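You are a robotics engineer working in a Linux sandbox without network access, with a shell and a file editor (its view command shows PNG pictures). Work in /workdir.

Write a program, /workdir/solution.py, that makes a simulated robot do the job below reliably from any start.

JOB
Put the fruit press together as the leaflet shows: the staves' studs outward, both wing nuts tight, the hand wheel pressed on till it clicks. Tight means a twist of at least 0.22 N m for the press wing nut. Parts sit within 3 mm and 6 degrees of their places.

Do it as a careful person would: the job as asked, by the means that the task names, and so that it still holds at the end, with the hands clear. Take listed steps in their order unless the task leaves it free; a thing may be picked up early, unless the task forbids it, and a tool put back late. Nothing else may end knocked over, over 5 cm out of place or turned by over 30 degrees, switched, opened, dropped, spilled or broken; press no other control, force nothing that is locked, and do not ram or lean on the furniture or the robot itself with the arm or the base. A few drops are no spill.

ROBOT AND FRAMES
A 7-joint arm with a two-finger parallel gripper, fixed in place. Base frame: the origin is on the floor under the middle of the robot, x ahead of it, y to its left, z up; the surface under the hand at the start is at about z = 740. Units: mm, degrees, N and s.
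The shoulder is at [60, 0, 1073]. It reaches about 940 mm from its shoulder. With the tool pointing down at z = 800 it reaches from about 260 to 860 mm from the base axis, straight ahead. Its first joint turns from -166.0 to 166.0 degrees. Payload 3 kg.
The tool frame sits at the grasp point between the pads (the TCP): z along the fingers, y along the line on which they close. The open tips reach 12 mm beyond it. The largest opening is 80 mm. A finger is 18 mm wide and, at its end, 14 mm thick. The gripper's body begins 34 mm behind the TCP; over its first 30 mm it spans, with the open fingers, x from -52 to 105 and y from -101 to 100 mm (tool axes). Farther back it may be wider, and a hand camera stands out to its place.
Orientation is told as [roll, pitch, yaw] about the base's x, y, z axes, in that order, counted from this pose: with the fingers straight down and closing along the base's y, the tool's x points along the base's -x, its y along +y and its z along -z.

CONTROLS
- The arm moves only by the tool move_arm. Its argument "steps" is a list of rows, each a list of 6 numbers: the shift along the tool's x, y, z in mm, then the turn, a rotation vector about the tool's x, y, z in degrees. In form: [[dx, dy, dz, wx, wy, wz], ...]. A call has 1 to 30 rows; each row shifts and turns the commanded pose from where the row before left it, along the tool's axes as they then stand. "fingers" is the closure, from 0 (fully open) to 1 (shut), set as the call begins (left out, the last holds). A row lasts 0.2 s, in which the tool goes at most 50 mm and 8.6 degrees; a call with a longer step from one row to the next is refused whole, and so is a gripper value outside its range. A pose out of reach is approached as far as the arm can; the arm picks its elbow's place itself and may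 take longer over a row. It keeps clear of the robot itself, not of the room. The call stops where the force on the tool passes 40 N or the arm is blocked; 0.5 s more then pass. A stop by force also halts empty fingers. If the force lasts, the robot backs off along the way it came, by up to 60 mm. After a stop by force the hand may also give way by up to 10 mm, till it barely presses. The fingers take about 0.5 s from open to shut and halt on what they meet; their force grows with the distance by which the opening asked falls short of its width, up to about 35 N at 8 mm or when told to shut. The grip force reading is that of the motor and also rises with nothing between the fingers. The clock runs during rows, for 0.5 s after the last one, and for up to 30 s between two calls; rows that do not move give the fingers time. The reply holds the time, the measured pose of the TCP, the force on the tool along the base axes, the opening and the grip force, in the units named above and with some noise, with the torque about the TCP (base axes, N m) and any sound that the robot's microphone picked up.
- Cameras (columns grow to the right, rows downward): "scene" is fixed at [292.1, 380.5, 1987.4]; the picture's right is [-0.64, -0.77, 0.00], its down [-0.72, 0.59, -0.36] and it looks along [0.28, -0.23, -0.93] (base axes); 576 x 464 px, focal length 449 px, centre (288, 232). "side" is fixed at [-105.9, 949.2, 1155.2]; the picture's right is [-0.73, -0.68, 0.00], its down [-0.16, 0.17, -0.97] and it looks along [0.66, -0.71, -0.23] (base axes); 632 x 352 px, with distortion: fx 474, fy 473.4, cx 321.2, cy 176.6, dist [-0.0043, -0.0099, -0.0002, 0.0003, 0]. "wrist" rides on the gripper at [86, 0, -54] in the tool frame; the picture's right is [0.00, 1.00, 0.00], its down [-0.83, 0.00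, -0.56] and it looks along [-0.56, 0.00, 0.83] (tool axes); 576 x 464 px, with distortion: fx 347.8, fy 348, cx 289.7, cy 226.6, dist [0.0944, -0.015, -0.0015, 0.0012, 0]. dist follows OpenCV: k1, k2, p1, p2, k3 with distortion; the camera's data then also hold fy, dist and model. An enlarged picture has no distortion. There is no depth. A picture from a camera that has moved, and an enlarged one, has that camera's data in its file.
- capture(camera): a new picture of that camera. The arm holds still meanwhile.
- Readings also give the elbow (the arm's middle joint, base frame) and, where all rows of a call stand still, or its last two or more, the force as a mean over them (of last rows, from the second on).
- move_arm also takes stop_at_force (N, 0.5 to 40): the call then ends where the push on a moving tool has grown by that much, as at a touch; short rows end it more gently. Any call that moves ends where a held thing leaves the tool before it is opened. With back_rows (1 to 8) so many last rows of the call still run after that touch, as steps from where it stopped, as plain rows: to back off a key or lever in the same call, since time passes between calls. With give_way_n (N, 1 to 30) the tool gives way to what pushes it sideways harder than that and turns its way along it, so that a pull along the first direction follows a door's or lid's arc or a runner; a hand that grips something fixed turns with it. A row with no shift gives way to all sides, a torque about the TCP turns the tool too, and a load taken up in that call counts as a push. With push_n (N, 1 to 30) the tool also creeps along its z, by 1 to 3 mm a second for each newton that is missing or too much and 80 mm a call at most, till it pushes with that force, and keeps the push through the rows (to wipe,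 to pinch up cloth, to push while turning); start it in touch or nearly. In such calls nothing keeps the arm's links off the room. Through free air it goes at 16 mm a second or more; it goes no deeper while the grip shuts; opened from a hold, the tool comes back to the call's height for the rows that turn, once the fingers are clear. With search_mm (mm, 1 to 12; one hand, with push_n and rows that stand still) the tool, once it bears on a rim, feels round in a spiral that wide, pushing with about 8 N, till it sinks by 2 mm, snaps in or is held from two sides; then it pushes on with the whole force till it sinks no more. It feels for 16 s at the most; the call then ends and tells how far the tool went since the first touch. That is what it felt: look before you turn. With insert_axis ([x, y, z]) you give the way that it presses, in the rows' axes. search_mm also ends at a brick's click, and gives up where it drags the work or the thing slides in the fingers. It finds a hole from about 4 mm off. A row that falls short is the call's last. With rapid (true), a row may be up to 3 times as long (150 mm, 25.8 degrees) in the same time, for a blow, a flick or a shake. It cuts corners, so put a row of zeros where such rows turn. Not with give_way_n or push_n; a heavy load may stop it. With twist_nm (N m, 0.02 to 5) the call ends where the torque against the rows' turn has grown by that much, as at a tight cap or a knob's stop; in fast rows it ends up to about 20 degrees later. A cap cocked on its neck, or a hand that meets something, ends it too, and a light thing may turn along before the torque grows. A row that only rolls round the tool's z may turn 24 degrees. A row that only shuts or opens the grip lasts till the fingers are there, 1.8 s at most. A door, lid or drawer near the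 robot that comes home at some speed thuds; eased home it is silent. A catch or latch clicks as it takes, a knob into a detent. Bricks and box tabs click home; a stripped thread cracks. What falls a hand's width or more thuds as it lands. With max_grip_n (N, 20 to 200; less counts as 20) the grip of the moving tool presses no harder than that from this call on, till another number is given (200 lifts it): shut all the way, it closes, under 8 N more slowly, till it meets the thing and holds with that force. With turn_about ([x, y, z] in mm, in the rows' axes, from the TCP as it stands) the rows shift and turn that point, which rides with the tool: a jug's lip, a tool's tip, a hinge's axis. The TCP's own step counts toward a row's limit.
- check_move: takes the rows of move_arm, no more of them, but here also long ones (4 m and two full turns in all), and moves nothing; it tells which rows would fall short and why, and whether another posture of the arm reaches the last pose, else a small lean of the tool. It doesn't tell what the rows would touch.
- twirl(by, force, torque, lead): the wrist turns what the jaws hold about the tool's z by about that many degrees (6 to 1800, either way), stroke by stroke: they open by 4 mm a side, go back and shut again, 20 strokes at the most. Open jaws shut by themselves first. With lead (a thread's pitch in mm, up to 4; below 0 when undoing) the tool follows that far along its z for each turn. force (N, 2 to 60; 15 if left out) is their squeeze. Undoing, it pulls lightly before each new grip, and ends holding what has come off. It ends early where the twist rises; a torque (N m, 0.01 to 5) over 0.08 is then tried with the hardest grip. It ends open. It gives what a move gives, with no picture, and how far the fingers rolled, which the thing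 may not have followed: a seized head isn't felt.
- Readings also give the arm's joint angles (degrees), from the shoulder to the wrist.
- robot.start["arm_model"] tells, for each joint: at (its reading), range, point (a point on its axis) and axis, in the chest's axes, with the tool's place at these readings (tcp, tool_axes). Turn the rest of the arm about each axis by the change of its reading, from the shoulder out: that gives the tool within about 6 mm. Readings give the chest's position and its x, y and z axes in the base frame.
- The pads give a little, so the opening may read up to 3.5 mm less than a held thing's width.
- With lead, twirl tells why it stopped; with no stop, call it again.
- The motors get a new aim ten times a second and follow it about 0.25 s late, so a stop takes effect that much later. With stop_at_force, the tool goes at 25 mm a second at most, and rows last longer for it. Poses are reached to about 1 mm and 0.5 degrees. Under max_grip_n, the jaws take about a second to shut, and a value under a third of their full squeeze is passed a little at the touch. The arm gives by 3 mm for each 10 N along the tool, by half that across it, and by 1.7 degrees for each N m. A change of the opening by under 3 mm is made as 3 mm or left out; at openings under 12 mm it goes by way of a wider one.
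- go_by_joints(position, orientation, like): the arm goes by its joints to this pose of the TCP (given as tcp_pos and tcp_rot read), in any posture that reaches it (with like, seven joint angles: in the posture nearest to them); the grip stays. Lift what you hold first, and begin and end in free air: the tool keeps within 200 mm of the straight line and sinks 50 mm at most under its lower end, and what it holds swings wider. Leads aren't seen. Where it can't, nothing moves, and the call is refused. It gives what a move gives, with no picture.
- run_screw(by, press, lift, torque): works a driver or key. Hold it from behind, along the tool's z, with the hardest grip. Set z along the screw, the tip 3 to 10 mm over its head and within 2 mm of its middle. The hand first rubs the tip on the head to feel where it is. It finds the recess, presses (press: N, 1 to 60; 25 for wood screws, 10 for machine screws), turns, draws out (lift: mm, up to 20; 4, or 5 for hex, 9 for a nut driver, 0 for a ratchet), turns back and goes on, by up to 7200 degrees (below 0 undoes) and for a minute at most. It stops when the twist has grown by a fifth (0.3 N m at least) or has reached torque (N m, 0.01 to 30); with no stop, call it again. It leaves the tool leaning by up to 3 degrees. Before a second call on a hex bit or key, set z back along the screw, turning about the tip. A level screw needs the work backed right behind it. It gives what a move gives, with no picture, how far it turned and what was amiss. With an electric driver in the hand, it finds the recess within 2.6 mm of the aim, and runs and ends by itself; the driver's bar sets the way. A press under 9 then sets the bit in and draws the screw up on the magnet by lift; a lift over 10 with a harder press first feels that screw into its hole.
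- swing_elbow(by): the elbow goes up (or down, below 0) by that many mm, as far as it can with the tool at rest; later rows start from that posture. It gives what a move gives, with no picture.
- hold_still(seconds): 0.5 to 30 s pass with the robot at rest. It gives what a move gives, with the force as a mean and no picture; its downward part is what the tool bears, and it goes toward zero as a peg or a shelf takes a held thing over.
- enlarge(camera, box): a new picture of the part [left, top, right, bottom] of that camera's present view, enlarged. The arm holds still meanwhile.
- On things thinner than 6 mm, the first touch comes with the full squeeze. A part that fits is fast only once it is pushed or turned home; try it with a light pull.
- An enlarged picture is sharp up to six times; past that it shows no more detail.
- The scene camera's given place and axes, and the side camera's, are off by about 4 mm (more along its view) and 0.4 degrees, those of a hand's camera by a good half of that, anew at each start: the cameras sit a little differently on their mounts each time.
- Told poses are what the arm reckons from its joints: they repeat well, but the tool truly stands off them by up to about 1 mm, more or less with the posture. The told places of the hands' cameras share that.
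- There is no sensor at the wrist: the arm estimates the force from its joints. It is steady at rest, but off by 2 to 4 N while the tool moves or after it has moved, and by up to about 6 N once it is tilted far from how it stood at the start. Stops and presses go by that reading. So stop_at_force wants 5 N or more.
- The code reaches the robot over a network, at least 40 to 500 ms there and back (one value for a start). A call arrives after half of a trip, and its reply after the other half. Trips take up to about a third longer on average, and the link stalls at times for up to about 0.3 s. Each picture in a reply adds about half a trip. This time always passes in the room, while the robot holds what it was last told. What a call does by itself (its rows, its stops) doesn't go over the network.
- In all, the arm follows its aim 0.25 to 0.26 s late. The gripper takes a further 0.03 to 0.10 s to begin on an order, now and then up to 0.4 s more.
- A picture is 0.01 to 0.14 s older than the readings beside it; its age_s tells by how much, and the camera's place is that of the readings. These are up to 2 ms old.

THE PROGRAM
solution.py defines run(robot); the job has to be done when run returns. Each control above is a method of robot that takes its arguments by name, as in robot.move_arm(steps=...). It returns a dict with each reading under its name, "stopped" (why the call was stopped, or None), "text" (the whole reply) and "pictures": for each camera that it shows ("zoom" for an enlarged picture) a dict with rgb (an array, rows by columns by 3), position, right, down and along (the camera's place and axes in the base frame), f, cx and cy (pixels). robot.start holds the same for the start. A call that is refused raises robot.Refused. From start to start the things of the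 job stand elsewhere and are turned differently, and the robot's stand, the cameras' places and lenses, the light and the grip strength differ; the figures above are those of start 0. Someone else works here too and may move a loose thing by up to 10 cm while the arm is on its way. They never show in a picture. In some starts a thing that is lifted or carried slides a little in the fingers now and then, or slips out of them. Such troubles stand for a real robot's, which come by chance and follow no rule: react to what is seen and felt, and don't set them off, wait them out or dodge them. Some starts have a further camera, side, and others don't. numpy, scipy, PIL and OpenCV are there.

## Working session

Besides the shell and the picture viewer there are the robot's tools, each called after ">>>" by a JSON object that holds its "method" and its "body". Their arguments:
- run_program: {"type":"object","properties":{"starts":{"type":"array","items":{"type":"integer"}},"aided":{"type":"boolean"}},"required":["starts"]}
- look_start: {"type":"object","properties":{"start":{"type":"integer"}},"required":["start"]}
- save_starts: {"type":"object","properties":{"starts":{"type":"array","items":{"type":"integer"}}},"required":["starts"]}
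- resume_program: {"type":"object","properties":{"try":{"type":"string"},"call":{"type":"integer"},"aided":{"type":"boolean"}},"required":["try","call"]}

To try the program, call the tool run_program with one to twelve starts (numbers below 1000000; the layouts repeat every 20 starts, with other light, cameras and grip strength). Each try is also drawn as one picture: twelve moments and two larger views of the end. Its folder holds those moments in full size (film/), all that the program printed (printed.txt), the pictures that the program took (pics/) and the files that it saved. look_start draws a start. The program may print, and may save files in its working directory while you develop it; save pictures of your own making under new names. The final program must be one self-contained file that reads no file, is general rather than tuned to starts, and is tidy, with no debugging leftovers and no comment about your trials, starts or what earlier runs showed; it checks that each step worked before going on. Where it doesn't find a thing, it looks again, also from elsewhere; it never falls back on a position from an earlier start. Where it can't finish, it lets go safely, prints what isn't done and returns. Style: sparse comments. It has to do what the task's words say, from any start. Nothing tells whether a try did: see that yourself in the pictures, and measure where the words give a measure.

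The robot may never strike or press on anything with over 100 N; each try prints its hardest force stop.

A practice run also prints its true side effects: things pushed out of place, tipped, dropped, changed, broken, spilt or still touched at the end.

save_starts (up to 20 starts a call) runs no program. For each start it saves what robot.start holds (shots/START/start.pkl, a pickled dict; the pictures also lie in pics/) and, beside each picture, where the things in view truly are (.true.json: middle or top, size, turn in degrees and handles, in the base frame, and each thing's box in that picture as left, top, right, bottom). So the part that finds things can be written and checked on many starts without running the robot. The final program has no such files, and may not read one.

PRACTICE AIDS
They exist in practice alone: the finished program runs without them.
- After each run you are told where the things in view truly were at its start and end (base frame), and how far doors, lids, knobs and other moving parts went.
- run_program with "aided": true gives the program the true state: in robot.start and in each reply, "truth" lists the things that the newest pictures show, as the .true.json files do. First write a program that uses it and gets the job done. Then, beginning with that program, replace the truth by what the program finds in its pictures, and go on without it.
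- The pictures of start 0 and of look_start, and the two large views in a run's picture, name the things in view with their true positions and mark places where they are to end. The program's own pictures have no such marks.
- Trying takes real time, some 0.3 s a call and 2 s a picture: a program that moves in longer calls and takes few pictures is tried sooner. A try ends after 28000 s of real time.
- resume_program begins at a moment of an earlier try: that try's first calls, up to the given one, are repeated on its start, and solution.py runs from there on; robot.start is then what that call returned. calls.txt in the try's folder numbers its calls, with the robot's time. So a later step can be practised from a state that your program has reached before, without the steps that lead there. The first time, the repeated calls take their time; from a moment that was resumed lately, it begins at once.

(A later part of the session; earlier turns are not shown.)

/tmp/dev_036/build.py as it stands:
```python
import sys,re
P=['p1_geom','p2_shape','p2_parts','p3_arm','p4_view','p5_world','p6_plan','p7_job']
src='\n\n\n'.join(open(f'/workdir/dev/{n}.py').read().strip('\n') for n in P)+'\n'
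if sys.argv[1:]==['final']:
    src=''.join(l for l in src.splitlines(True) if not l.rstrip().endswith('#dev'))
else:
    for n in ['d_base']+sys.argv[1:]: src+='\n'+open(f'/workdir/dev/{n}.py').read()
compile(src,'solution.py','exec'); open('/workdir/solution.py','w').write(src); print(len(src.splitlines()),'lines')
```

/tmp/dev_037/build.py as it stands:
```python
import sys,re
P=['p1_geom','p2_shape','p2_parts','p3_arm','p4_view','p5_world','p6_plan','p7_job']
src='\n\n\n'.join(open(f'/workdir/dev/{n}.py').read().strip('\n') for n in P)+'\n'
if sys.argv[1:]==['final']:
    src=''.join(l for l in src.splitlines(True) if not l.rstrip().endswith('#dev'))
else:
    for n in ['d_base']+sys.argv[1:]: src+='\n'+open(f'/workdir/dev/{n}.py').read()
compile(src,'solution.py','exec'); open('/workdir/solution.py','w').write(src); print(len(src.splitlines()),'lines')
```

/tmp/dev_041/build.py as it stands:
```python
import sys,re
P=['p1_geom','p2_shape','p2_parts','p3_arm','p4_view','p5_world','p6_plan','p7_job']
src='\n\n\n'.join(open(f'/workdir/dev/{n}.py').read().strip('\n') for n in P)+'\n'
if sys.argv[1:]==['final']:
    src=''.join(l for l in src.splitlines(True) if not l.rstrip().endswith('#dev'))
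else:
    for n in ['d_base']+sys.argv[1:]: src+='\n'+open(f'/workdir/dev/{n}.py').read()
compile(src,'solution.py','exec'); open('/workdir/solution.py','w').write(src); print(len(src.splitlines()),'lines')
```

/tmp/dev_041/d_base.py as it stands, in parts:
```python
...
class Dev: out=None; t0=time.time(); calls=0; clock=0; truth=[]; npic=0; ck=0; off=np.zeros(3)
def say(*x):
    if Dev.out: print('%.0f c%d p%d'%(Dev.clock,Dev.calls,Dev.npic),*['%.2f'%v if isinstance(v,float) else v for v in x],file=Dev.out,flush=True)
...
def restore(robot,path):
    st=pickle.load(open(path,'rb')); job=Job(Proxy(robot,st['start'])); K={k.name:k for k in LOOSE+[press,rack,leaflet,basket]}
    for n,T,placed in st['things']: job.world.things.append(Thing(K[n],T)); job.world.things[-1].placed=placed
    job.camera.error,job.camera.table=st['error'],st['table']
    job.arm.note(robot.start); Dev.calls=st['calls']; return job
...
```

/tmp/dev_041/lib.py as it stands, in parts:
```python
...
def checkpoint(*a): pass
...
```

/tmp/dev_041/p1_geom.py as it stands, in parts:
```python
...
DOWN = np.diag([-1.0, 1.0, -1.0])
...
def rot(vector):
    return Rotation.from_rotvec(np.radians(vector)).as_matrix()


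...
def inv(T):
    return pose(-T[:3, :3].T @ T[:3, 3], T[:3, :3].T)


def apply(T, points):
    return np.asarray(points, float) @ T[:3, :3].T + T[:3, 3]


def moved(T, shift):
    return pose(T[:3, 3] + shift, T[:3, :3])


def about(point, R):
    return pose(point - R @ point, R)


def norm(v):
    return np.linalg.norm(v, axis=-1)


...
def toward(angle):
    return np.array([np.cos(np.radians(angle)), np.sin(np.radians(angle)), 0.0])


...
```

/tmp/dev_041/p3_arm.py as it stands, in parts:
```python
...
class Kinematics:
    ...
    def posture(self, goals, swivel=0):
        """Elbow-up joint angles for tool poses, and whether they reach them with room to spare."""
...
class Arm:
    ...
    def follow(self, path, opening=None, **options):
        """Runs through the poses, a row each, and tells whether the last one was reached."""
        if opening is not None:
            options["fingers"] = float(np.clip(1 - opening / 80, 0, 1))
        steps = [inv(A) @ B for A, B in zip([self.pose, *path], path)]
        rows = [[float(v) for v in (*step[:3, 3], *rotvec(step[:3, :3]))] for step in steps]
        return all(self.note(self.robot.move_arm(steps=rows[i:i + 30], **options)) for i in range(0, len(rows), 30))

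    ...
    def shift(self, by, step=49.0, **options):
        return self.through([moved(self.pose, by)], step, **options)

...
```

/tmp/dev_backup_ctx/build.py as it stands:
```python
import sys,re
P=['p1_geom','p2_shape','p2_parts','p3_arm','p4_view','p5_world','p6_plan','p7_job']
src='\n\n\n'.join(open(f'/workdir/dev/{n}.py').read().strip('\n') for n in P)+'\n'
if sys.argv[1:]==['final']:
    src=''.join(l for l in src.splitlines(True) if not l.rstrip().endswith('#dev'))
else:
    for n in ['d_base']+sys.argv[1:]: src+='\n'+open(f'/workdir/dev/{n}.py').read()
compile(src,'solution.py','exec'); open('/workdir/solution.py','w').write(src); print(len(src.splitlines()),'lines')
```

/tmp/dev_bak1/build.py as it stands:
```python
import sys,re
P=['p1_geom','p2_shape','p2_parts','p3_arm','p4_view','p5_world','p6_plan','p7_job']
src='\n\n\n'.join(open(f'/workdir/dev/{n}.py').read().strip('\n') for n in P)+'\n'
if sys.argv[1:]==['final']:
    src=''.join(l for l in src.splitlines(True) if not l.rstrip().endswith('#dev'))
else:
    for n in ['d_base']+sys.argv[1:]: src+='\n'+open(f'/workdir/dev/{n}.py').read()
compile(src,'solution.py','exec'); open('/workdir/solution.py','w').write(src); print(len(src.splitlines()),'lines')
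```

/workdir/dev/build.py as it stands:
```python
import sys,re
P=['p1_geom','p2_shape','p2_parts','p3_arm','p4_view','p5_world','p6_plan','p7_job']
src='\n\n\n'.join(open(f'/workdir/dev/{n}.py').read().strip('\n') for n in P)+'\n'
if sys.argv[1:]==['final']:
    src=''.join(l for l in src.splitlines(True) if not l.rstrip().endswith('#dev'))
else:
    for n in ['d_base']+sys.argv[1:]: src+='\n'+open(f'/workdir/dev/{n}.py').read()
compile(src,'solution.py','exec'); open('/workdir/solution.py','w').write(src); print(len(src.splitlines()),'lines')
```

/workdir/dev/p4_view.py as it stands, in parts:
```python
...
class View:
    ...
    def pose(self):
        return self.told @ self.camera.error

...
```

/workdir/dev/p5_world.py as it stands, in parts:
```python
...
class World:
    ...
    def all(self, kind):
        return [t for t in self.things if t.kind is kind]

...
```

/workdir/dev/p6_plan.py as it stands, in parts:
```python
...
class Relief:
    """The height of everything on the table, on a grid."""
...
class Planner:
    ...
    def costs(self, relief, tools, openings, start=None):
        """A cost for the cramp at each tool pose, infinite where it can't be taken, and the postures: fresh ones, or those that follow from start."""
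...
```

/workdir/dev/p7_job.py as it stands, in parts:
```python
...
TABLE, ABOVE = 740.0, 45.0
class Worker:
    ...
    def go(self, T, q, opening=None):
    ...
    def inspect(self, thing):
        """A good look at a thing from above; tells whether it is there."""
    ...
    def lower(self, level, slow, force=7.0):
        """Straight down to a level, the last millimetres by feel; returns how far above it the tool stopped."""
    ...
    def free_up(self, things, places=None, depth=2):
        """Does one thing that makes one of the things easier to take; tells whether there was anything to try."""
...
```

```bash
cd /workdir; cut -c1-260 runs/044_start34/log.txt | grep -v home
```

```text
0 c211 p0 [1.8 inf]
565 c215 p0 lower -0.16 [-0.4  0.1  1.8] False
565 c216 p1 down open 80.00 grip 0.00 F [-0.4  0.1  1.8] M [-0.07, -0.03, 0.12] [623.5 448.6 842.8] [(' stave', [652.0, 469.0, 798.0], 0), (' stave', [610.0, 439.0, 799.0], 0), ('sleeve', [715.0, 435.0, 810.0], 0)]
571 c218 p2 shut open 39.40 grip 35.60 F [ 2.5 -0.6  5.7] M [-0.04, -0.01, -0.17] [624.6 448.9 845.1] [(' stave', [648.0, 470.0, 801.0], 9), (' stave', [618.0, 440.0, 799.0], 8), ('sleeve', [717.0, 436.0, 810.0], 0)]
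574 c220 p3 wait open 36.70 grip 36.00 F [ 3.4 -0.8  6.6] M [0.03, 0.0, -0.06] [625.5 448.8 846. ] [(' stave', [647.0, 470.0, 802.0], 9), (' stave', [619.0, 440.0, 800.0], 9), ('sleeve', [717.0, 437.0, 810.0], 0)]
576 c222 p4 turn open 36.30 grip 35.80 F [ 1.9 -0.8  8.8] M [-0.08, -0.13, 0.05] [625.9 448.9 846.4] [(' stave', [647.0, 470.0, 802.0], 9), (' stave', [619.0, 440.0, 800.0], 9), ('sleeve', [717.0, 437.0, 810.0], 0)]
577 c224 p5 turn open 35.90 grip 35.90 F [3.1 0.3 9.1] M [-0.02, -0.19, 0.0] [626.3 448.7 846.8] [(' stave', [647.0, 470.0, 802.0], 9), (' stave', [619.0, 440.0, 800.0], 10), ('sleeve', [716.0, 437.0, 810.0], 0)]
579 c226 p6 turn open 35.50 grip 36.20 F [ 1.3 -1.3  6.7] M [-0.01, -1.03, -0.09] [626.2 449.1 846.6] [(' stave', [646.0, 470.0, 802.0], 10), (' stave', [619.0, 440.0, 800.0], 10), ('sleeve', [716.0, 437.0, 810.0], 0)]
580 c228 p7 turn open 35.50 grip 35.90 F [-1.7 -2.7  9.9] M [-0.12, -1.3, -0.06] [626.8 449.4 847.5] [(' stave', [647.0, 470.0, 803.0], 9), (' stave', [619.0, 440.0, 801.0], 10), ('sleeve', [716.0, 437.0, 811.0], 0)]
582 c230 p8 turn open 35.50 grip 35.60 F [ 0.9 -1.5 12.1] M [-0.24, -1.72, -0.03] [628.7 449.4 849.2] [(' stave', [648.0, 470.0, 805.0], 8), (' stave', [620.0, 440.0, 803.0], 11), ('sleeve', [718.0, 437.0, 811.0], 1)]
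584 c232 p9 opened open 79.60 grip 0.10 F [-0.1  0.6 15.7] M [-0.35, -1.4, 0.04] [629.2 450.5 850.2] [(' stave', [658.0, 471.0, 798.0], 7), (' stave', [619.0, 440.0, 800.0], 10), ('sleeve', [718.0, 438.0, 811.0], 2)]
586 c234 p10 up open 79.60 grip 0.20 F [-0.6  0.3 -0.7] M [-0.11, -0.02, -0.04] [627.  449.6 885.7] [(' stave', [658.0, 471.0, 798.0], 7), (' stave', [619.0, 440.0, 800.0], 10), ('sleeve', [716.0, 437.0, 811.0], 0)]
586 c234 p10 END 75.29 cpu 2.55 MB 117
```

```bash
cd /workdir; cat > dev/d_w.py <<'E'

def state(job,tag):
    a=job.arm; r=job.robot.capture(camera='wrist')
    say(tag,'open',a.opening,'grip',a.reply['gripper_force'],'F',a.force,'M',a.reply['wrist_torque'],a.pose[:3,3],[(t['centre'],t['tilt'],t['yaw']) for t in Dev.truth if norm(np.array(t['centre'])-(640,450,800))<90])
def main(robot):
    job=Dev.job=restore(robot,'/workdir/runs/043_start34/ck211.pkl'); job.upset=False
    w,arm=job.world,job.arm
    holder=w.all(rack)[0]
    phi,tip,edge=14,66,56.5
    u,v=toward(phi),toward(phi+90)
    c=np.array((-123.2,edge,8+tip+12))+v*9+u*35
    tools=[holder.T@pose(c,rot(Z*(yaw+phi))@DOWN) for yaw in (90,270)]
    cost,q=job.planner.costs(Relief(w),tools,[79,79]); say(cost)
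    q,ok=arm.kin.posture(tools); say(ok)
    tool,q=tools[0],q[0]
    job.go(moved(tool,Z*70),q,80)
    job.lower(tool[2,3],55)
    state(job,'down')
    arm.follow([arm.pose]*3,0,max_grip_n=200); state(job,'shut')
    for k in range(3):
        arm.follow([arm.pose]*10); state(job,'wait')
    axis=holder.T[:3,1]
    for k in range(5):
        pivot=apply(arm.pose,Z*10)+holder.T[:3,0]*arm.opening/2
        arm.follow([moved(about(pivot,rot(axis*2))@arm.pose,Z*-1.0)]*3); state(job,'turn')
    arm.follow([arm.pose]*4,80); state(job,'opened')
    arm.shift(Z*ABOVE); state(job,'up')
E
python3 dev/build.py d_w
```

```text
1987 lines
```

>>> {"method": "resume_program", "body": {"try": "043_start34", "call": 211, "aided": true}}

```text
start 34: the program ran to its end; ended at 590 s after 27 calls; force stops 0; side effects: none; picture: runs/045_start34/film.png
truly, at the start (base frame, mm): stave ring middle [376.0, -140.0, 751.0], turned -18.0 degrees; basket stave middle [432.0, 309.0, 746.0], turned 57.0 degrees; basket stave middle [681.0, 278.0, 766.0], turned -21.0 degrees; basket stave middle [473.0, 452.0, 746.0], turned -66.0 degrees; basket stave middle [532.0, -20.0, 746.0], turned 4.0 degrees; basket stave middle [816.0, 437.0, 746.0], turned 31.0 degrees; basket stave middle [610.0, 439.0, 799.0], turned 0.0 degrees; basket stave middle [441.0, 73.0, 746.0], turned -14.0 degrees; basket stave middle [530.0, 110.0, 746.0], turned 151.0 degrees; basket hoop middle [768.0, -144.0, 749.0], turned 149.0 degrees; press yoke middle [896.0, 170.0, 789.0], turned -105.0 degrees; post sleeve middle [715.0, 435.0, 810.0], turned -90.0 degrees; post sleeve middle [715.0, 335.0, 810.0], turned -90.0 degrees; press wing nut middle [620.0, -156.0, 749.0],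 turned -116.0 degrees; press wing nut middle [467.0, -286.0, 749.0], turned 5.0 degrees; hand wheel middle [702.0, -383.0, 755.0], turned 86.0 degrees
truly, at the end (base frame, mm): stave ring middle [690.0, 100.0, 791.0], turned 0.0 degrees; basket stave middle [432.0, 309.0, 746.0], turned 57.0 degrees; basket stave middle [700.0, 279.0, 758.0], turned -30.0 degrees; basket stave middle [422.0, 441.0, 746.0], turned -90.0 degrees; basket stave middle [532.0, -20.0, 746.0], turned 4.0 degrees; basket stave middle [621.0, 464.0, 798.0], turned 104.0 degrees; basket stave middle [583.0, 421.0, 799.0], turned 14.0 degrees; basket stave middle [441.0, 73.0, 746.0], turned -14.0 degrees; basket stave middle [530.0, 110.0, 746.0], turned 151.0 degrees; basket hoop middle [768.0, -144.0, 749.0], turned 149.0 degrees; press yoke middle [896.0, 170.0, 789.0], turned -105.0 degrees; post sleeve middle [685.0, 444.0, 811.0], turned -74.0 degrees; post sleeve middle [391.0, -455.0, 802.0], turned -98.0 degrees; press wing nut middle [620.0, -156.0, 749.0], turned -116.0 degrees; press wing nut middle [467.0, -286.0, 749.0], turned 5.0 degrees; hand wheel middle [702.0, -383.0, 755.0], turned 86.0 degrees
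```

```bash
cd /workdir; cut -c1-260 runs/045_start34/log.txt | grep -v home | sed 's/\.0,/,/g; s/\.0\]/]/g'
```

```text
0 c211 p0 [ 4. inf]
0 c211 p0 [ True False]
567 c215 p0 lower -1.09 [-0.7 -0.3  0.4] False
567 c216 p1 down open 80.00 grip 0.00 F [-0.7 -0.3  0.4] M [0.08, -0.03, 0.13] [624.  458.5 825.9] [([652, 469, 798], 0, 89.0), ([610, 439, 799], 0, 0.0), ([715, 435, 810], 0, -90.0)]
569 c218 p2 shut open 13.30 grip 36.30 F [-2.2 -0.3  0.6] M [0.17, 0.08, -0.1] [622.9 458.6 826.5] [([621, 462, 798], 2, 104.0), ([586, 421, 799], 1, 14.0), ([689, 442, 811], 0, -74.0)]
572 c220 p3 wait open 13.30 grip 36.20 F [-1.9 -0.8  0.4] M [0.14, 0.06, -0.1] [623.1 458.4 826.5] [([622, 462, 798], 2, 104.0), ([586, 421, 799], 1, 14.0), ([689, 442, 810], 0, -74.0)]
575 c222 p4 wait open 13.30 grip 36.30 F [-1.7 -1.   0.4] M [0.13, 0.05, -0.1] [623.1 458.4 826.5] [([622, 462, 798], 2, 104.0), ([586, 421, 799], 1, 14.0), ([689, 442, 810], 0, -74.0)]
578 c224 p5 wait open 13.30 grip 36.20 F [-1.4 -1.   0.3] M [0.12, 0.05, -0.1] [623.1 458.4 826.5] [([622, 462, 798], 2, 104.0), ([586, 421, 799], 1, 14.0), ([689, 442, 810], 0, -74.0)]
579 c226 p6 turn open 13.30 grip 35.60 F [ 0.3 -0.3  1.2] M [-0.06, -0.15, -0.02] [624.3 458.5 826.4] [([622, 462, 798], 4, 104.0), ([586, 421, 799], 1, 14.0), ([689, 442, 810], 0, -74.0)]
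581 c228 p7 turn open 13.30 grip 36.20 F [1.9 0.6 3.2] M [-0.04, -0.13, -0.06] [625.2 458.2 826.3] [([622, 462, 798], 5, 104.0), ([585, 421, 799], 1, 14.0), ([688, 442, 811], 1, -74.0)]
582 c230 p8 turn open 13.30 grip 36.10 F [1.9 0.6 5.1] M [-0.13, -0.18, 0.04] [624.9 458.7 826. ] [([621, 462, 798], 7, 104.0), ([583, 421, 799], 1, 14.0), ([686, 442, 811], 1, -74.0)]
584 c232 p9 turn open 13.70 grip 35.90 F [-1.7 -0.8  7.1] M [-0.11, -0.49, -0.03] [625.1 459.1 825.8] [([621, 463, 798], 7, 104.0), ([583, 422, 799], 1, 14.0), ([686, 442, 811], 1, -74.0)]
586 c234 p10 turn open 14.00 grip 36.10 F [-1.7  0.1  7.2] M [-0.19, -0.49, -0.04] [625.2 458.9 825.6] [([621, 462, 798], 7, 104.0), ([583, 422, 799], 1, 14.0), ([687, 442, 811], 2, -74.0)]
588 c236 p11 opened open 80.00 grip 0.10 F [-0.9  1.1  1.3] M [-0.19, -0.06, 0.02] [625.5 458.8 825. ] [([621, 464, 798], 7, 104.0), ([583, 421, 799], 1, 14.0), ([687, 442, 811], 2, -74.0)]
589 c238 p12 up open 80.00 grip 0.10 F [-0.7  0.1  0.8] M [-0.06, -0.03, -0.02] [625.9 458.6 867.6] [([621, 464, 798], 7, 104.0), ([583, 421, 799], 1, 14.0), ([685, 443, 811], 0, -74.0)]
589 c238 p12 END 135.34 cpu 2.37 MB 117
```

```bash
cd /workdir; cat > dev/d_w.py <<'E'

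def state(job,tag):
    a=job.arm; r=job.robot.capture(camera='wrist')
    say(tag,'open',a.opening,'grip',a.reply['gripper_force'],'F',a.force,'M',a.reply['wrist_torque'],a.pose[:3,3],[(t['centre'],t['tilt'],t['yaw']) for t in Dev.truth if norm(np.array(t['centre'])-(640,450,800))<90])
def main(robot):
    job=Dev.job=restore(robot,'/workdir/runs/043_start34/ck211.pkl'); job.upset=False
    w,arm=job.world,job.arm
    holder=w.all(rack)[0]
    tools=[holder.T@pose((-92,63,8+100-4),rot(Z*yaw)@DOWN) for yaw in (90,270)]
    cost,q=job.planner.costs(Relief(w),tools,[79,79]); say(cost)
    tool,q=tools[cost.argmin()],q[cost.argmin()]
    job.go(moved(tool,Z*ABOVE),q,80)
    job.lower(tool[2,3],25)
    state(job,'down')
    for n in (20,25,30,200):
        arm.follow([arm.pose]*15,0,max_grip_n=n); state(job,'shut %d'%n)
    arm.follow([arm.pose]*4,80); state(job,'opened')
    arm.shift(Z*ABOVE); state(job,'up')
    checkpoint(job)
E
python3 dev/build.py d_w
```

```text
1979 lines
```

>>> {"method": "resume_program", "body": {"try": "043_start34", "call": 211, "aided": true}}

```text
start 34: the program ran to its end; ended at 590 s after 17 calls; force stops 0; side effects: none; picture: runs/046_start34/film.png
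truly, at the start (base frame, mm): stave ring middle [376.0, -140.0, 751.0], turned -18.0 degrees; basket stave middle [432.0, 309.0, 746.0], turned 57.0 degrees; basket stave middle [681.0, 278.0, 766.0], turned -21.0 degrees; basket stave middle [473.0, 452.0, 746.0], turned -66.0 degrees; basket stave middle [532.0, -20.0, 746.0], turned 4.0 degrees; basket stave middle [816.0, 437.0, 746.0], turned 31.0 degrees; basket stave middle [610.0, 439.0, 799.0], turned 0.0 degrees; basket stave middle [441.0, 73.0, 746.0], turned -14.0 degrees; basket stave middle [530.0, 110.0, 746.0], turned 151.0 degrees; basket hoop middle [768.0, -144.0, 749.0], turned 149.0 degrees; press yoke middle [896.0, 170.0, 789.0], turned -105.0 degrees; post sleeve middle [715.0, 435.0, 810.0], turned -90.0 degrees; post sleeve middle [715.0, 335.0, 810.0], turned -90.0 degrees; press wing nut middle [620.0, -156.0, 749.0], turned -116.0 degrees; press wing nut middle [467.0, -286.0, 749.0], turned 5.0 degrees; hand wheel middle [702.0, -383.0, 755.0], turned 86.0 degrees
truly, at the end (base frame, mm): stave ring middle [690.0, 100.0, 791.0], turned 0.0 degrees; basket stave middle [432.0, 309.0, 746.0], turned 57.0 degrees; basket stave middle [683.0, 278.0, 766.0], turned -21.0 degrees; basket stave middle [473.0, 452.0, 746.0], turned -66.0 degrees; basket stave middle [532.0, -20.0, 746.0], turned 4.0 degrees; basket stave middle [653.0, 470.0, 798.0], turned 90.0 degrees; basket stave middle [618.0, 439.0, 800.0], turned 0.0 degrees; basket stave middle [441.0, 73.0, 746.0], turned -14.0 degrees; basket stave middle [530.0, 110.0, 746.0], turned 151.0 degrees; basket hoop middle [768.0, -144.0, 749.0], turned 149.0 degrees; press yoke middle [896.0, 170.0, 789.0], turned -105.0 degrees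; post sleeve middle [715.0, 436.0, 810.0], turned -89.0 degrees; post sleeve middle [391.0, -455.0, 802.0], turned -98.0 degrees; press wing nut middle [620.0, -156.0, 749.0], turned -116.0 degrees; press wing nut middle [467.0, -286.0, 749.0], turned 5.0 degrees; hand wheel middle [702.0, -383.0, 755.0], turned 86.0 degrees
```

```bash
cd /workdir; cut -c1-260 runs/046_start34/log.txt | grep -v home | sed 's/\.0,/,/g; s/\.0\]/]/g'
```

```text
0 c211 p0 [0.6 inf]
564 c215 p0 lower 0.25 [ 0.2 -0.5  1. ] False
564 c216 p1 down open 80.00 grip 0.00 F [ 0.2 -0.5  1. ] M [0, 0.03, 0.09] [623.1 447.  845.2] [([652, 469, 798], 0, 89.0), ([610, 439, 799], 0, 0.0), ([715, 435, 810], 0, -90.0)]
574 c218 p2 shut 20 open 42.90 grip 19.40 F [ 2.1 -2.2  3.1] M [0.12, 0.05, -0.11] [623.8 447.3 846.4] [([649, 469, 800], 8, 90.0), ([617, 439, 799], 6, 0.0), ([717, 435, 810], 0, -90.0)]
578 c220 p3 shut 25 open 39.40 grip 19.00 F [ 1.4 -2.8  4.9] M [0.11, 0.05, -0.14] [624.2 447.3 847.1] [([647, 469, 801], 9, 90.0), ([617, 439, 799], 8, 0.0), ([716, 436, 810], 0, -90.0)]
582 c222 p4 shut 30 open 36.30 grip 26.70 F [ 2.8 -1.3  5.7] M [0.17, 0.03, -0.03] [624.5 447.3 847.9] [([647, 469, 802], 9, 90.0), ([618, 439, 800], 9, 0.0), ([716, 436, 810], 0, -90.0)]
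586 c224 p5 shut 200 open 36.30 grip 35.20 F [ 2.2 -0.9  5.7] M [0.11, 0.13, -0.09] [624.3 447.3 848.1] [([646, 469, 802], 9, 90.0), ([618, 439, 800], 9, 1.0), ([715, 436, 810], 0, -89.0)]
588 c226 p6 opened open 80.00 grip 0.00 F [-0.4 -0.6  0.3] M [0.09, 0.03, 0.06] [624.2 447.3 848. ] [([654, 470, 798], 0, 90.0), ([618, 439, 800], 9, 0.0), ([715, 436, 810], 0, -89.0)]
589 c228 p7 up open 80.00 grip 0.20 F [-0.7 -0.2  0.1] M [0.09, -0.01, 0.02] [622.6 447.2 889.6] [([653, 470, 798], 0, 90.0), ([618, 439, 800], 9, 0.0), ([715, 436, 810], 0, -89.0)]
589 c228 p7 CHECKPOINT 228
589 c228 p7 END 139.35 cpu 2.34 MB 117
```

```bash
cd /workdir; cat > dev/d_w.py <<'E'

def state(job,tag):
    a=job.arm; r=job.robot.capture(camera='wrist')
    say(tag,'open',a.opening,'F',a.force,'M',a.reply['wrist_torque'],a.pose[:3,3],[(t['centre'],t['tilt'],t['yaw']) for t in Dev.truth if norm(np.array(t['centre'])-(640,450,800))<110])
def main(robot):
    job=Dev.job=restore(robot,'/workdir/runs/042_start34/ck184.pkl'); job.upset=False
    w,arm=job.world,job.arm
    holder=w.all(rack)[0]
    stuck=min(w.all(stave),key=lambda t:norm(t.centre-(610,439,799)))
    job.inspect(stuck)
    c=apply(inv(holder.T),stuck.T[:3,3])
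    tools=[holder.T@pose(c+(14,0,93),rot(Y*-30)@rot(Z*yaw)@DOWN) for yaw in (0,180)]
    cost,q=job.planner.costs(Relief(w),tools,[20,20]); say(cost,[T[:3,0] for T in tools])
    k=int(np.argmin([T[0,0] for T in tools])); tool,q=tools[k],q[k]
    job.go(moved(tool,Z*ABOVE),q,20)
    job.lower(tool[2,3],25)
    arm.follow([arm.pose]*5,0,max_grip_n=200); state(job,'shut')
    B=apply(holder.T,c+X*18); axis=holder.T[:3,1]
    for k in range(3):
        arm.follow([moved(arm.pose,Z*-np.clip((31-arm.force[2])/4.5,-2,4))]*3); state(job,'push')
    for k in range(7):
        arm.follow([moved(about(B,rot(axis*3))@arm.pose,Z*-np.clip((31-arm.force[2])/4.5,-2,4))]*5); state(job,'turn')
    arm.follow([arm.pose]*4,20); state(job,'opened')
    arm.shift(Z*ABOVE); state(job,'up')
E
python3 dev/build.py d_w
```

```text
1984 lines
```

>>> {"method": "resume_program", "body": {"try": "042_start34", "call": 184, "aided": true}}

```text
start 34: the program ran to its end; ended at 555 s after 34 calls; force stops 0; side effects: none; picture: runs/047_start34/film.png
truly, at the start (base frame, mm): stave ring middle [376.0, -140.0, 751.0], turned -18.0 degrees; basket stave middle [432.0, 309.0, 746.0], turned 57.0 degrees; basket stave middle [681.0, 278.0, 766.0], turned -21.0 degrees; basket stave middle [473.0, 452.0, 746.0], turned -66.0 degrees; basket stave middle [532.0, -20.0, 746.0], turned 4.0 degrees; basket stave middle [816.0, 437.0, 746.0], turned 31.0 degrees; basket stave middle [610.0, 439.0, 799.0], turned 0.0 degrees; basket stave middle [441.0, 73.0, 746.0], turned -14.0 degrees; basket stave middle [530.0, 110.0, 746.0], turned 151.0 degrees; basket hoop middle [768.0, -144.0, 749.0], turned 149.0 degrees; press yoke middle [896.0, 170.0, 789.0], turned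 -105.0 degrees; post sleeve middle [715.0, 435.0, 810.0], turned -90.0 degrees; post sleeve middle [715.0, 335.0, 810.0], turned -90.0 degrees; press wing nut middle [620.0, -156.0, 749.0], turned -116.0 degrees; press wing nut middle [467.0, -286.0, 749.0], turned 5.0 degrees; hand wheel middle [702.0, -383.0, 755.0], turned 86.0 degrees
truly, at the end (base frame, mm): stave ring middle [690.0, 100.0, 791.0], turned 0.0 degrees; basket stave middle [432.0, 309.0, 746.0], turned 57.0 degrees; basket stave middle [695.0, 281.0, 766.0], turned -23.0 degrees; basket stave middle [473.0, 452.0, 746.0], turned -66.0 degrees; basket stave middle [532.0, -20.0, 746.0], turned 4.0 degrees; basket stave middle [366.0, 620.0, 790.0], turned 180.0 degrees; basket stave middle [633.0, 444.0, 799.0], turned -2.0 degrees; basket stave middle [441.0, 73.0, 746.0], turned -14.0 degrees; basket stave middle [530.0, 110.0, 746.0], turned 151.0 degrees; basket hoop middle [768.0, -144.0, 749.0], turned 149.0 degrees; press yoke middle [896.0, 170.0, 789.0], turned -105.0 degrees; post sleeve middle [734.0, 438.0, 810.0], turned -92.0 degrees; post sleeve middle [391.0, -455.0, 802.0], turned -98.0 degrees; press wing nut middle [620.0, -156.0, 749.0], turned -116.0 degrees; press wing nut middle [467.0, -286.0, 749.0], turned 5.0 degrees; hand wheel middle [702.0, -383.0, 755.0], turned 86.0 degrees
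```

```bash
cd /workdir; cut -c1-260 runs/047_start34/log.txt | grep -v home | sed 's/\.0,/,/g; s/\.0\]/]/g'
```

```text
522 c188 p1 refit stave 0.75 [-1.  -0.9 -0.1] 0.18
522 c188 p1 orient [92.  49.5  8.2 75.2] 0.5
522 c188 p1 [0.2 0.2] [array([-0.9,  0. , -0.5]), array([ 0.9, -0. ,  0.5])]
530 c192 p1 lower 0.80 [-0.9  0.  -0.1] False
532 c194 p2 shut open 8.20 F [-0.7 -0.3 -0.1] M [0.15, 0.01, 0.1] [624.1 441.8 843.2] [([610, 439, 799], 0, 0.0), ([715, 435, 810], 0, -90.0)]
534 c196 p3 push open 8.20 F [-1.1 -1.1  6.8] M [0.07, 0.2, 0.11] [624.3 441.8 843.1] [([610, 439, 799], 0, 0.0), ([715, 435, 810], 0, -90.0)]
535 c198 p4 push open 8.20 F [-1.2 -2.1 13.1] M [0.06, 0.33, 0.1] [624.9 442.  843. ] [([610, 439, 799], 1, 0.0), ([715, 435, 810], 0, -90.0)]
537 c200 p5 push open 8.60 F [ 0.3 -3.2 18. ] M [0.1, 0.27, 0.14] [626.  442.2 842.8] [([611, 439, 798], 1, 0.0), ([715, 435, 810], 0, -90.0)]
539 c202 p6 turn open 8.60 F [-6.7 -5.8 22.7] M [-0.04, 0.19, 0.12] [628.3 442.5 841.5] [([612, 440, 798], 2, 0.0), ([716, 435, 810], 0, -90.0)]
541 c204 p7 turn open 8.60 F [-9.2 -4.2 23.5] M [-0.15, 0.17, 0.03] [632.1 443.9 840.5] [([615, 441, 798], 3, 0.0), ([718, 436, 810], 0, -90.0)]
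543 c206 p8 turn open 8.60 F [-7.1 -1.6 25.9] M [-0.16, 0.09, -0.07] [637.4 445.4 840.2] [([620, 443, 798], 3, -1.0), ([722, 437, 810], 0, -91.0)]
545 c208 p9 turn open 8.60 F [-11.8  -2.4  27.5] M [-0.28, 0.21, -0.03] [641.6 445.8 839.6] [([623, 443, 799], 4, -1.0), ([725, 437, 810], 0, -91.0)]
546 c210 p10 turn open 8.60 F [-8.4 -0.5 27.6] M [-0.22, 0.28, -0.09] [647.4 446.4 838.3] [([628, 444, 799], 5, -1.0), ([730, 438, 810], 0, -91.0)]
548 c212 p11 turn open 8.60 F [-8.5  1.6 26.2] M [-0.34, 0.2, -0.19] [651.9 446.5 836.8] [([632, 444, 799], 5, -1.0), ([733, 437, 810], 0, -92.0)]
550 c214 p12 turn open 8.60 F [-10.    1.6  24. ] M [-0.38, 0.32, -0.03] [655.7 446.2 831.1] [([632, 444, 799], 6, -1.0), ([733, 437, 810], 0, -92.0)]
553 c216 p13 opened open 20.70 F [-0.1  0.5 -0.2] M [-0.17, 0.05, -0.02] [655.9 446.6 831.5] [([633, 444, 799], 5, -2.0), ([734, 438, 810], 0, -92.0)]
555 c218 p14 up open 20.70 F [-0.7  0.9  0.8] M [0, -0.04, -0.04] [657.4 442.1 861.3] [([633, 444, 799], 5, -2.0), ([734, 438, 810], 0, -92.0)]
555 c218 p14 END 162.89 cpu 2.92 MB 128
```

```bash
cd /workdir; cat > dev/d_w.py <<'E'

def state(job,tag):
    a=job.arm; r=job.robot.capture(camera='wrist')
    say(tag,'open',a.opening,'F',a.force,'M',a.reply['wrist_torque'],a.pose[:3,3],[(t['centre'],t['tilt'],t['yaw']) for t in Dev.truth if norm(np.array(t['centre'])-(640,450,800))<110])
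def main(robot):
    job=Dev.job=restore(robot,'/workdir/runs/042_start34/ck184.pkl'); job.upset=False
    w,arm=job.world,job.arm
    holder=w.all(rack)[0]
    stuck=min(w.all(stave),key=lambda t:norm(t.centre-(610,439,799)))
    s=min(w.all(sleeve),key=lambda t:norm(t.centre-(715,435,799)))
    job.free_up([s])
    job.inspect(stuck)
    checkpoint(job)
    c=apply(inv(holder.T),stuck.T[:3,3]); B=apply(holder.T,c+X*18); axis=holder.T[:3,1]
    for lean in (0,15,25,35,45):
        for yaw in (90,270):
            T=holder.T@pose(c+Z*78,rot(X*lean)@rot(Z*yaw)@DOWN)@pose(Z*10)
            cost,q=job.planner.costs(Relief(w,stuck),[about(B,rot(axis*a))@T for a in (0,10,20,30,36)],[47]*5); say(lean,yaw,T[:3,2],T[:3,0],cost)
E
python3 dev/build.py d_w
```

```text
1978 lines
```

>>> {"method": "resume_program", "body": {"try": "042_start34", "call": 184, "aided": true}}

```text
start 34: the program ran to its end; ended at 550 s after 24 calls; force stops 0; side effects: none; picture: runs/048_start34/film.png
truly, at the start (base frame, mm): stave ring middle [376.0, -140.0, 751.0], turned -18.0 degrees; basket stave middle [432.0, 309.0, 746.0], turned 57.0 degrees; basket stave middle [681.0, 278.0, 766.0], turned -21.0 degrees; basket stave middle [473.0, 452.0, 746.0], turned -66.0 degrees; basket stave middle [532.0, -20.0, 746.0], turned 4.0 degrees; basket stave middle [816.0, 437.0, 746.0], turned 31.0 degrees; basket stave middle [610.0, 439.0, 799.0], turned 0.0 degrees; basket stave middle [441.0, 73.0, 746.0], turned -14.0 degrees; basket stave middle [530.0, 110.0, 746.0], turned 151.0 degrees; basket hoop middle [768.0, -144.0, 749.0], turned 149.0 degrees; press yoke middle [896.0, 170.0, 789.0], turned -105.0 degrees; post sleeve middle [715.0, 435.0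, 810.0], turned -90.0 degrees; post sleeve middle [715.0, 335.0, 810.0], turned -90.0 degrees; press wing nut middle [620.0, -156.0, 749.0], turned -116.0 degrees; press wing nut middle [467.0, -286.0, 749.0], turned 5.0 degrees; hand wheel middle [702.0, -383.0, 755.0], turned 86.0 degrees
truly, at the end (base frame, mm): stave ring middle [690.0, 100.0, 791.0], turned 0.0 degrees; basket stave middle [432.0, 309.0, 746.0], turned 57.0 degrees; basket stave middle [681.0, 277.0, 766.0], turned -21.0 degrees; basket stave middle [473.0, 452.0, 746.0], turned -66.0 degrees; basket stave middle [532.0, -20.0, 746.0], turned 4.0 degrees; basket stave middle [366.0, 620.0, 790.0], turned 180.0 degrees; basket stave middle [610.0, 439.0, 799.0], turned 0.0 degrees; basket stave middle [441.0, 73.0, 746.0], turned -14.0 degrees; basket stave middle [530.0, 110.0, 746.0], turned 151.0 degrees; basket hoop middle [768.0, -144.0, 749.0], turned 149.0 degrees; press yoke middle [896.0, 170.0, 789.0], turned -105.0 degrees; post sleeve middle [541.0, -405.0, 802.0], turned -131.0 degrees; post sleeve middle [391.0, -455.0, 802.0], turned -98.0 degrees; press wing nut middle [620.0, -156.0, 749.0], turned -116.0 degrees; press wing nut middle [467.0, -286.0, 749.0], turned 5.0 degrees; hand wheel middle [702.0, -383.0, 755.0], turned 86.0 degrees
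```

```bash
cd /workdir; cut -c1-200 runs/048_start34/log.txt | grep -v home | tail -14
```

```text
550 c208 p4 refit stave 0.76 [-1.  -1.  -0.2] 0.18
550 c208 p4 orient [92.3 51.5 10.2 75.3] 0.5
550 c208 p4 CHECKPOINT 208
550 c208 p4 0 90 [-0.  0. -1.] [-0. -1. -0.] [0.  0.  0.1 inf inf]
550 c208 p4 0 270 [-0.  0. -1.] [0. 1. 0.] [inf inf inf inf inf]
550 c208 p4 15 90 [-0.   0.3 -1. ] [-0.  -1.  -0.3] [0.  0.1 0.1 0.3 inf]
550 c208 p4 15 270 [-0.   0.3 -1. ] [0.  1.  0.3] [1.4 1.4 1.8 inf inf]
550 c208 p4 25 90 [-0.   0.4 -0.9] [-0.  -0.9 -0.4] [0.1 0.2 0.3 0.5 1. ]
550 c208 p4 25 270 [-0.   0.4 -0.9] [0.  0.9 0.4] [0.1 0.2 0.9 1.9 inf]
550 c208 p4 35 90 [-0.   0.6 -0.8] [-0.  -0.8 -0.6] [0.4 0.4 0.6 0.8 1. ]
550 c208 p4 35 270 [-0.   0.6 -0.8] [0.  0.8 0.6] [0.4 0.4 0.6 1.3 2.2]
550 c208 p4 45 90 [-0.   0.7 -0.7] [-0.  -0.7 -0.7] [0.8 0.9 3.  3.3 2.3]
550 c208 p4 45 270 [-0.   0.7 -0.7] [0.  0.7 0.7] [0.8 0.9 3.  3.3 1.8]
550 c208 p4 END 79.38 cpu 4.47 MB 149
```

```bash
cd /workdir; cat > dev/d_w.py <<'E'

def state(job,tag):
    a=job.arm; r=job.robot.capture(camera='wrist')
    say(tag,'open',a.opening,'F',a.force,'M',a.reply['wrist_torque'],a.pose[:3,3],[(t['centre'],t['tilt'],t['yaw']) for t in Dev.truth if norm(np.array(t['centre'])-(640,450,800))<110],a.reply['stopped'] or '')
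def main(robot):
    job=Dev.job=restore(robot,'/workdir/runs/048_start34/ck208.pkl'); job.upset=False
    w,arm=job.world,job.arm
    holder=w.all(rack)[0]
    stuck=min(w.all(stave),key=lambda t:norm(t.centre-(610,439,799)))
    c=apply(inv(holder.T),stuck.T[:3,3]); B=apply(holder.T,c+X*18); axis=holder.T[:3,1]
    tool=holder.T@pose(c+Z*80,rot(X*20)@rot(Z*90)@DOWN)@pose(Z*10)
    cost,q=job.planner.costs(Relief(w,stuck),[tool],[47]); say(cost)
    job.go(moved(tool,Z*60),q[0],47)
    job.lower(tool[2,3],45)
    arm.follow([arm.pose]*5,0,max_grip_n=200); state(job,'shut')
    want=22
    for k in range(3):
        arm.follow([moved(arm.pose,Z*-np.clip((want-arm.force[2])/2.5,-2,7))]*3); state(job,'push')
    cmd=arm.pose
    for k in range(12):
        arm.follow([moved(about(B,rot(axis*6))@arm.pose,Z*-np.clip(want/3.3,-2,7))]*4); state(job,'turn')
    arm.follow([arm.pose]*4,47); state(job,'opened')
    arm.shift(arm.pose[:3,2]*-ABOVE); state(job,'up')
E
python3 dev/build.py d_w
```

```text
1983 lines
```

>>> {"method": "resume_program", "body": {"try": "048_start34", "call": 208, "aided": true}}

```text
start 34: the program ran to its end; ended at 588 s after 40 calls; force stops 3, the hardest at 55 N; side effects: press stave is still touched; picture: runs/049_start34/film.png
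truly, at the start (base frame, mm): stave ring middle [376.0, -140.0, 751.0], turned -18.0 degrees; basket stave middle [432.0, 309.0, 746.0], turned 57.0 degrees; basket stave middle [681.0, 278.0, 766.0], turned -21.0 degrees; basket stave middle [473.0, 452.0, 746.0], turned -66.0 degrees; basket stave middle [532.0, -20.0, 746.0], turned 4.0 degrees; basket stave middle [816.0, 437.0, 746.0], turned 31.0 degrees; basket stave middle [610.0, 439.0, 799.0], turned 0.0 degrees; basket stave middle [441.0, 73.0, 746.0], turned -14.0 degrees; basket stave middle [530.0, 110.0, 746.0], turned 151.0 degrees; basket hoop middle [768.0, -144.0, 749.0], turned 149.0 degrees; press yoke middle [896.0, 170.0, 789.0], turned -105.0 degrees; post sleeve middle [715.0, 435.0, 810.0], turned -90.0 degrees; post sleeve middle [715.0, 335.0, 810.0], turned -90.0 degrees; press wing nut middle [620.0, -156.0, 749.0], turned -116.0 degrees; press wing nut middle [467.0, -286.0, 749.0], turned 5.0 degrees; hand wheel middle [702.0, -383.0, 755.0], turned 86.0 degrees
truly, at the end (base frame, mm): stave ring middle [690.0, 100.0, 791.0], turned 0.0 degrees; basket stave middle [432.0, 309.0, 746.0], turned 57.0 degrees; basket stave middle [730.0, 291.0, 755.0], turned -28.0 degrees; basket stave middle [473.0, 452.0, 746.0], turned -66.0 degrees; basket stave middle [532.0, -20.0, 746.0], turned 4.0 degrees; basket stave middle [366.0, 620.0, 790.0], turned 180.0 degrees; basket stave middle [682.0, 460.0, 800.0], turned -6.0 degrees; basket stave middle [441.0, 73.0, 746.0], turned -14.0 degrees; basket stave middle [530.0, 110.0, 746.0], turned 151.0 degrees; basket hoop middle [768.0, -144.0, 749.0], turned 149.0 degrees; press yoke middle [896.0, 170.0, 789.0], turned -105.0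 degrees; post sleeve middle [541.0, -405.0, 802.0], turned -131.0 degrees; post sleeve middle [391.0, -455.0, 802.0], turned -98.0 degrees; press wing nut middle [620.0, -156.0, 749.0], turned -116.0 degrees; press wing nut middle [467.0, -286.0, 749.0], turned 5.0 degrees; hand wheel middle [702.0, -383.0, 755.0], turned 86.0 degrees
```

```bash
cd /workdir; cut -c1-230 runs/049_start34/log.txt | grep -v home | sed 's/\.0,/,/g; s/\.0\]/]/g'
```

```text
0 c208 p0 [0.1]
560 c212 p0 lower 0.20 [0.2 1.1 0.8] False
561 c214 p1 shut open 35.50 F [0.1 1.  0.8] M [-0.06, 0.02, 0.11] [610.  445.8 820.4] [([610, 439, 799], 0, 0.0)] 
563 c216 p2 push open 35.50 F [-3.  -0.9 13. ] M [-0.2, 0.31, 0.12] [610.3 445.8 820.3] [([610, 439, 799], 0, 0.0)] 
564 c218 p3 push open 35.50 F [-2.9  0.4 17.8] M [-0.28, 0.37, 0.09] [610.4 445.7 819.8] [([611, 439, 799], 0, 0.0)] 
566 c220 p4 push open 35.50 F [-3.4  0.1 21.2] M [-0.27, 0.42, 0.08] [610.8 445.8 819.5] [([611, 439, 798], 1, 0.0)] 
568 c222 p5 turn open 35.90 F [-10.2   0.3  24.9] M [-0.19, -0.39, 0.05] [616.8 447.7 817.4] [([616, 441, 798], 2, -1.0)] 
569 c224 p6 turn open 37.80 F [-13.   -1.7  33.7] M [-0.2, -0.56, 0.07] [625.3 448.3 815.6] [([624, 441, 798], 3, -1.0)] 
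571 c225 p6    TEXT move_arm stopped in row 2: the force on the tool passed its limit at 42 N (the readings are from after the stop); the commanded pose is now the measured one
571 c226 p7 turn open 37.40 F [-1.8 -2.2  7.9] M [-0.19, -0.84, -0.05] [634.5 449.4 817.2] [([633, 442, 800], 4, -1.0)] stopped in row 2: the force on the tool passed its limit at 42 N (the readings are from after the stop);
572 c228 p8 turn open 38.20 F [-2.4  0.4 17.5] M [-0.24, -2.17, -0.15] [642.5 452.  817.4] [([641, 445, 800], 5, -2.0)] 
574 c230 p9 turn open 40.60 F [-9.2  1.6 32.7] M [-0.4, -2.33, -0.22] [650.3 453.6 816.3] [([648, 447, 799], 6, -2.0)] 
576 c231 p9    TEXT move_arm stopped in row 2: the force on the tool passed its limit at 55 N (the readings are from after the stop); the commanded pose is now the measured one
576 c232 p10 turn open 39.80 F [0.  1.2 7.1] M [-0.02, -0.96, 0.15] [656.7 455.9 817.8] [([653, 449, 799], 7, -3.0)] stopped in row 2: the force on the tool passed its limit at 55 N (the readings are from after the stop); th
578 c234 p11 turn open 41.30 F [-1.7  2.  20.7] M [-0.36, -1.77, -0.01] [666.4 458.  816.8] [([663, 451, 799], 8, -4.0)] 
579 c235 p11    TEXT move_arm out of reach, approached as far as the arm can: row 1 (row 1: the arm is stretched; short by 4.0 mm and 2.0 degrees) / stopped in row 2: the force on the tool passed its limit at 46 N (the readings ar
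579 c236 p12 turn open 41.00 F [-5.6  0.4  8.7] M [-0.23, -1.17, -0.12] [683.5 465.1 818.7] [([680, 459, 800], 9, -5.0)] stopped in row 2: the force on the tool passed its limit at 46 N (the readings are from after the stop)
580 c237 p12    TEXT move_arm out of reach, approached as far as the arm can: row 1 (row 1: the arm is stretched; short by 14.0 mm and 6.0 degrees)
580 c238 p13 turn open 41.00 F [-1.6  1.9  6. ] M [-0.26, -0.8, 0.16] [683.8 465.8 818.4] [([679, 459, 800], 10, -5.0)] 
582 c239 p13    TEXT move_arm out of reach, approached as far as the arm can: row 1 (row 1: the arm is stretched; short by 15.0 mm and 6.0 degrees)
582 c240 p14 turn open 41.00 F [-0.1  3.   5.5] M [-0.21, -0.77, 0.16] [683.9 465.7 817.9] [([679, 459, 800], 10, -5.0)] 
583 c241 p14    TEXT move_arm out of reach, approached as far as the arm can: row 1 (row 1: the arm is stretched; short by 15.0 mm and 6.0 degrees)
583 c242 p15 turn open 41.00 F [1.5 3.4 5. ] M [-0.18, -0.67, 0.19] [683.7 465.3 817.9] [([679, 458, 800], 10, -5.0)] 
584 c243 p15    TEXT move_arm out of reach, approached as far as the arm can: row 1 (row 1: the arm is stretched; short by 15.0 mm and 6.0 degrees)
584 c244 p16 turn open 41.00 F [2.1 3.3 5. ] M [-0.15, -0.56, 0.21] [683.4 465.  817.9] [([679, 458, 800], 10, -5.0)] 
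587 c246 p17 opened open 47.20 F [-0.9  1.6  0.3] M [-0.22, 0.04, 0.12] [685.6 466.1 818.4] [([682, 460, 800], 10, -6.0)] 
588 c247 p17    TEXT move_arm out of reach, approached as far as the arm can: row 1 (row 1: the arm is stretched; short by 42.0 mm and 2.0 degrees)
588 c248 p18 up open 47.20 F [-0.7  1.7  0.1] M [-0.22, 0.04, 0.13] [685.6 466.1 818.4] [([682, 460, 800], 10, -6.0)] 
588 c248 p18 END 109.04 cpu 2.64 MB 119
```

```bash
cd /workdir; cat > dev/d_w.py <<'E'

def state(job,tag):
    a=job.arm; r=job.robot.capture(camera='wrist')
    say(tag,'open',a.opening,'F',a.force,'M',a.reply['wrist_torque'],a.pose[:3,3],[(t['centre'],t['tilt'],t['yaw']) for t in Dev.truth if norm(np.array(t['centre'])-(640,450,800))<110],(a.reply['stopped'] or '')[:30])
def main(robot):
    job=Dev.job=restore(robot,'/workdir/runs/042_start34/ck184.pkl'); job.upset=False
    w,arm=job.world,job.arm
    holder=w.all(rack)[0]
    stuck=min(w.all(stave),key=lambda t:norm(t.centre-(610,439,799)))
    job.inspect(stuck)
    c=apply(inv(holder.T),stuck.T[:3,3])
    tools=[holder.T@pose(c+(10,0,88),rot(Y*-30)@rot(Z*yaw)@DOWN) for yaw in (0,180)]
    cost,q=job.planner.costs(Relief(w),tools,[20,20])
    k=int(np.argmin([T[0,0] for T in tools])); tool,q=tools[k],q[k]
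    job.go(moved(tool,Z*ABOVE),q,20)
    job.lower(tool[2,3],25)
    arm.follow([arm.pose]*5,0,max_grip_n=200); state(job,'shut')
    B=apply(holder.T,c+X*18); axis=holder.T[:3,1]; start=arm.pose
    for k in range(32):
        T=moved(about(B,rot(axis*(k+1)))@start,Z*-7)
        arm.follow([T]*25)
        if k%3==0: state(job,'turn %d'%(k+1))
    arm.follow([arm.pose]*4,20); state(job,'opened')
    arm.shift(Z*ABOVE); state(job,'up')
E
python3 dev/build.py d_w
```

```text
1984 lines
```

>>> {"method": "resume_program", "body": {"try": "042_start34", "call": 184, "aided": true}}

```text
start 34: the program ran to its end; ended at 720 s after 57 calls; force stops 0; side effects: none; picture: runs/050_start34/film.png
truly, at the start (base frame, mm): stave ring middle [376.0, -140.0, 751.0], turned -18.0 degrees; basket stave middle [432.0, 309.0, 746.0], turned 57.0 degrees; basket stave middle [681.0, 278.0, 766.0], turned -21.0 degrees; basket stave middle [473.0, 452.0, 746.0], turned -66.0 degrees; basket stave middle [532.0, -20.0, 746.0], turned 4.0 degrees; basket stave middle [816.0, 437.0, 746.0], turned 31.0 degrees; basket stave middle [610.0, 439.0, 799.0], turned 0.0 degrees; basket stave middle [441.0, 73.0, 746.0], turned -14.0 degrees; basket stave middle [530.0, 110.0, 746.0], turned 151.0 degrees; basket hoop middle [768.0, -144.0, 749.0], turned 149.0 degrees; press yoke middle [896.0, 170.0, 789.0], turned -105.0 degrees; post sleeve middle [715.0, 435.0, 810.0], turned -90.0 degrees; post sleeve middle [715.0, 335.0, 810.0], turned -90.0 degrees; press wing nut middle [620.0, -156.0, 749.0], turned -116.0 degrees; press wing nut middle [467.0, -286.0, 749.0], turned 5.0 degrees; hand wheel middle [702.0, -383.0, 755.0], turned 86.0 degrees
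truly, at the end (base frame, mm): stave ring middle [690.0, 100.0, 791.0], turned 0.0 degrees; basket stave middle [432.0, 309.0, 746.0], turned 57.0 degrees; basket stave middle [690.0, 278.0, 766.0], turned -26.0 degrees; basket stave middle [473.0, 452.0, 746.0], turned -66.0 degrees; basket stave middle [532.0, -20.0, 746.0], turned 4.0 degrees; basket stave middle [366.0, 620.0, 790.0], turned 180.0 degrees; basket stave middle [642.0, 438.0, 800.0], turned -1.0 degrees; basket stave middle [441.0, 73.0, 746.0], turned -14.0 degrees; basket stave middle [530.0, 110.0, 746.0], turned 151.0 degrees; basket hoop middle [768.0, -144.0, 749.0], turned 149.0 degrees; press yoke middle [896.0, 170.0, 789.0], turned -105.0 degrees; post sleeve middle [725.0, 433.0, 811.0], turned -91.0 degrees; post sleeve middle [391.0, -455.0, 802.0], turned -98.0 degrees; press wing nut middle [620.0, -156.0, 749.0], turned -116.0 degrees; press wing nut middle [467.0, -286.0, 749.0], turned 5.0 degrees; hand wheel middle [702.0, -383.0, 755.0], turned 86.0 degrees
```

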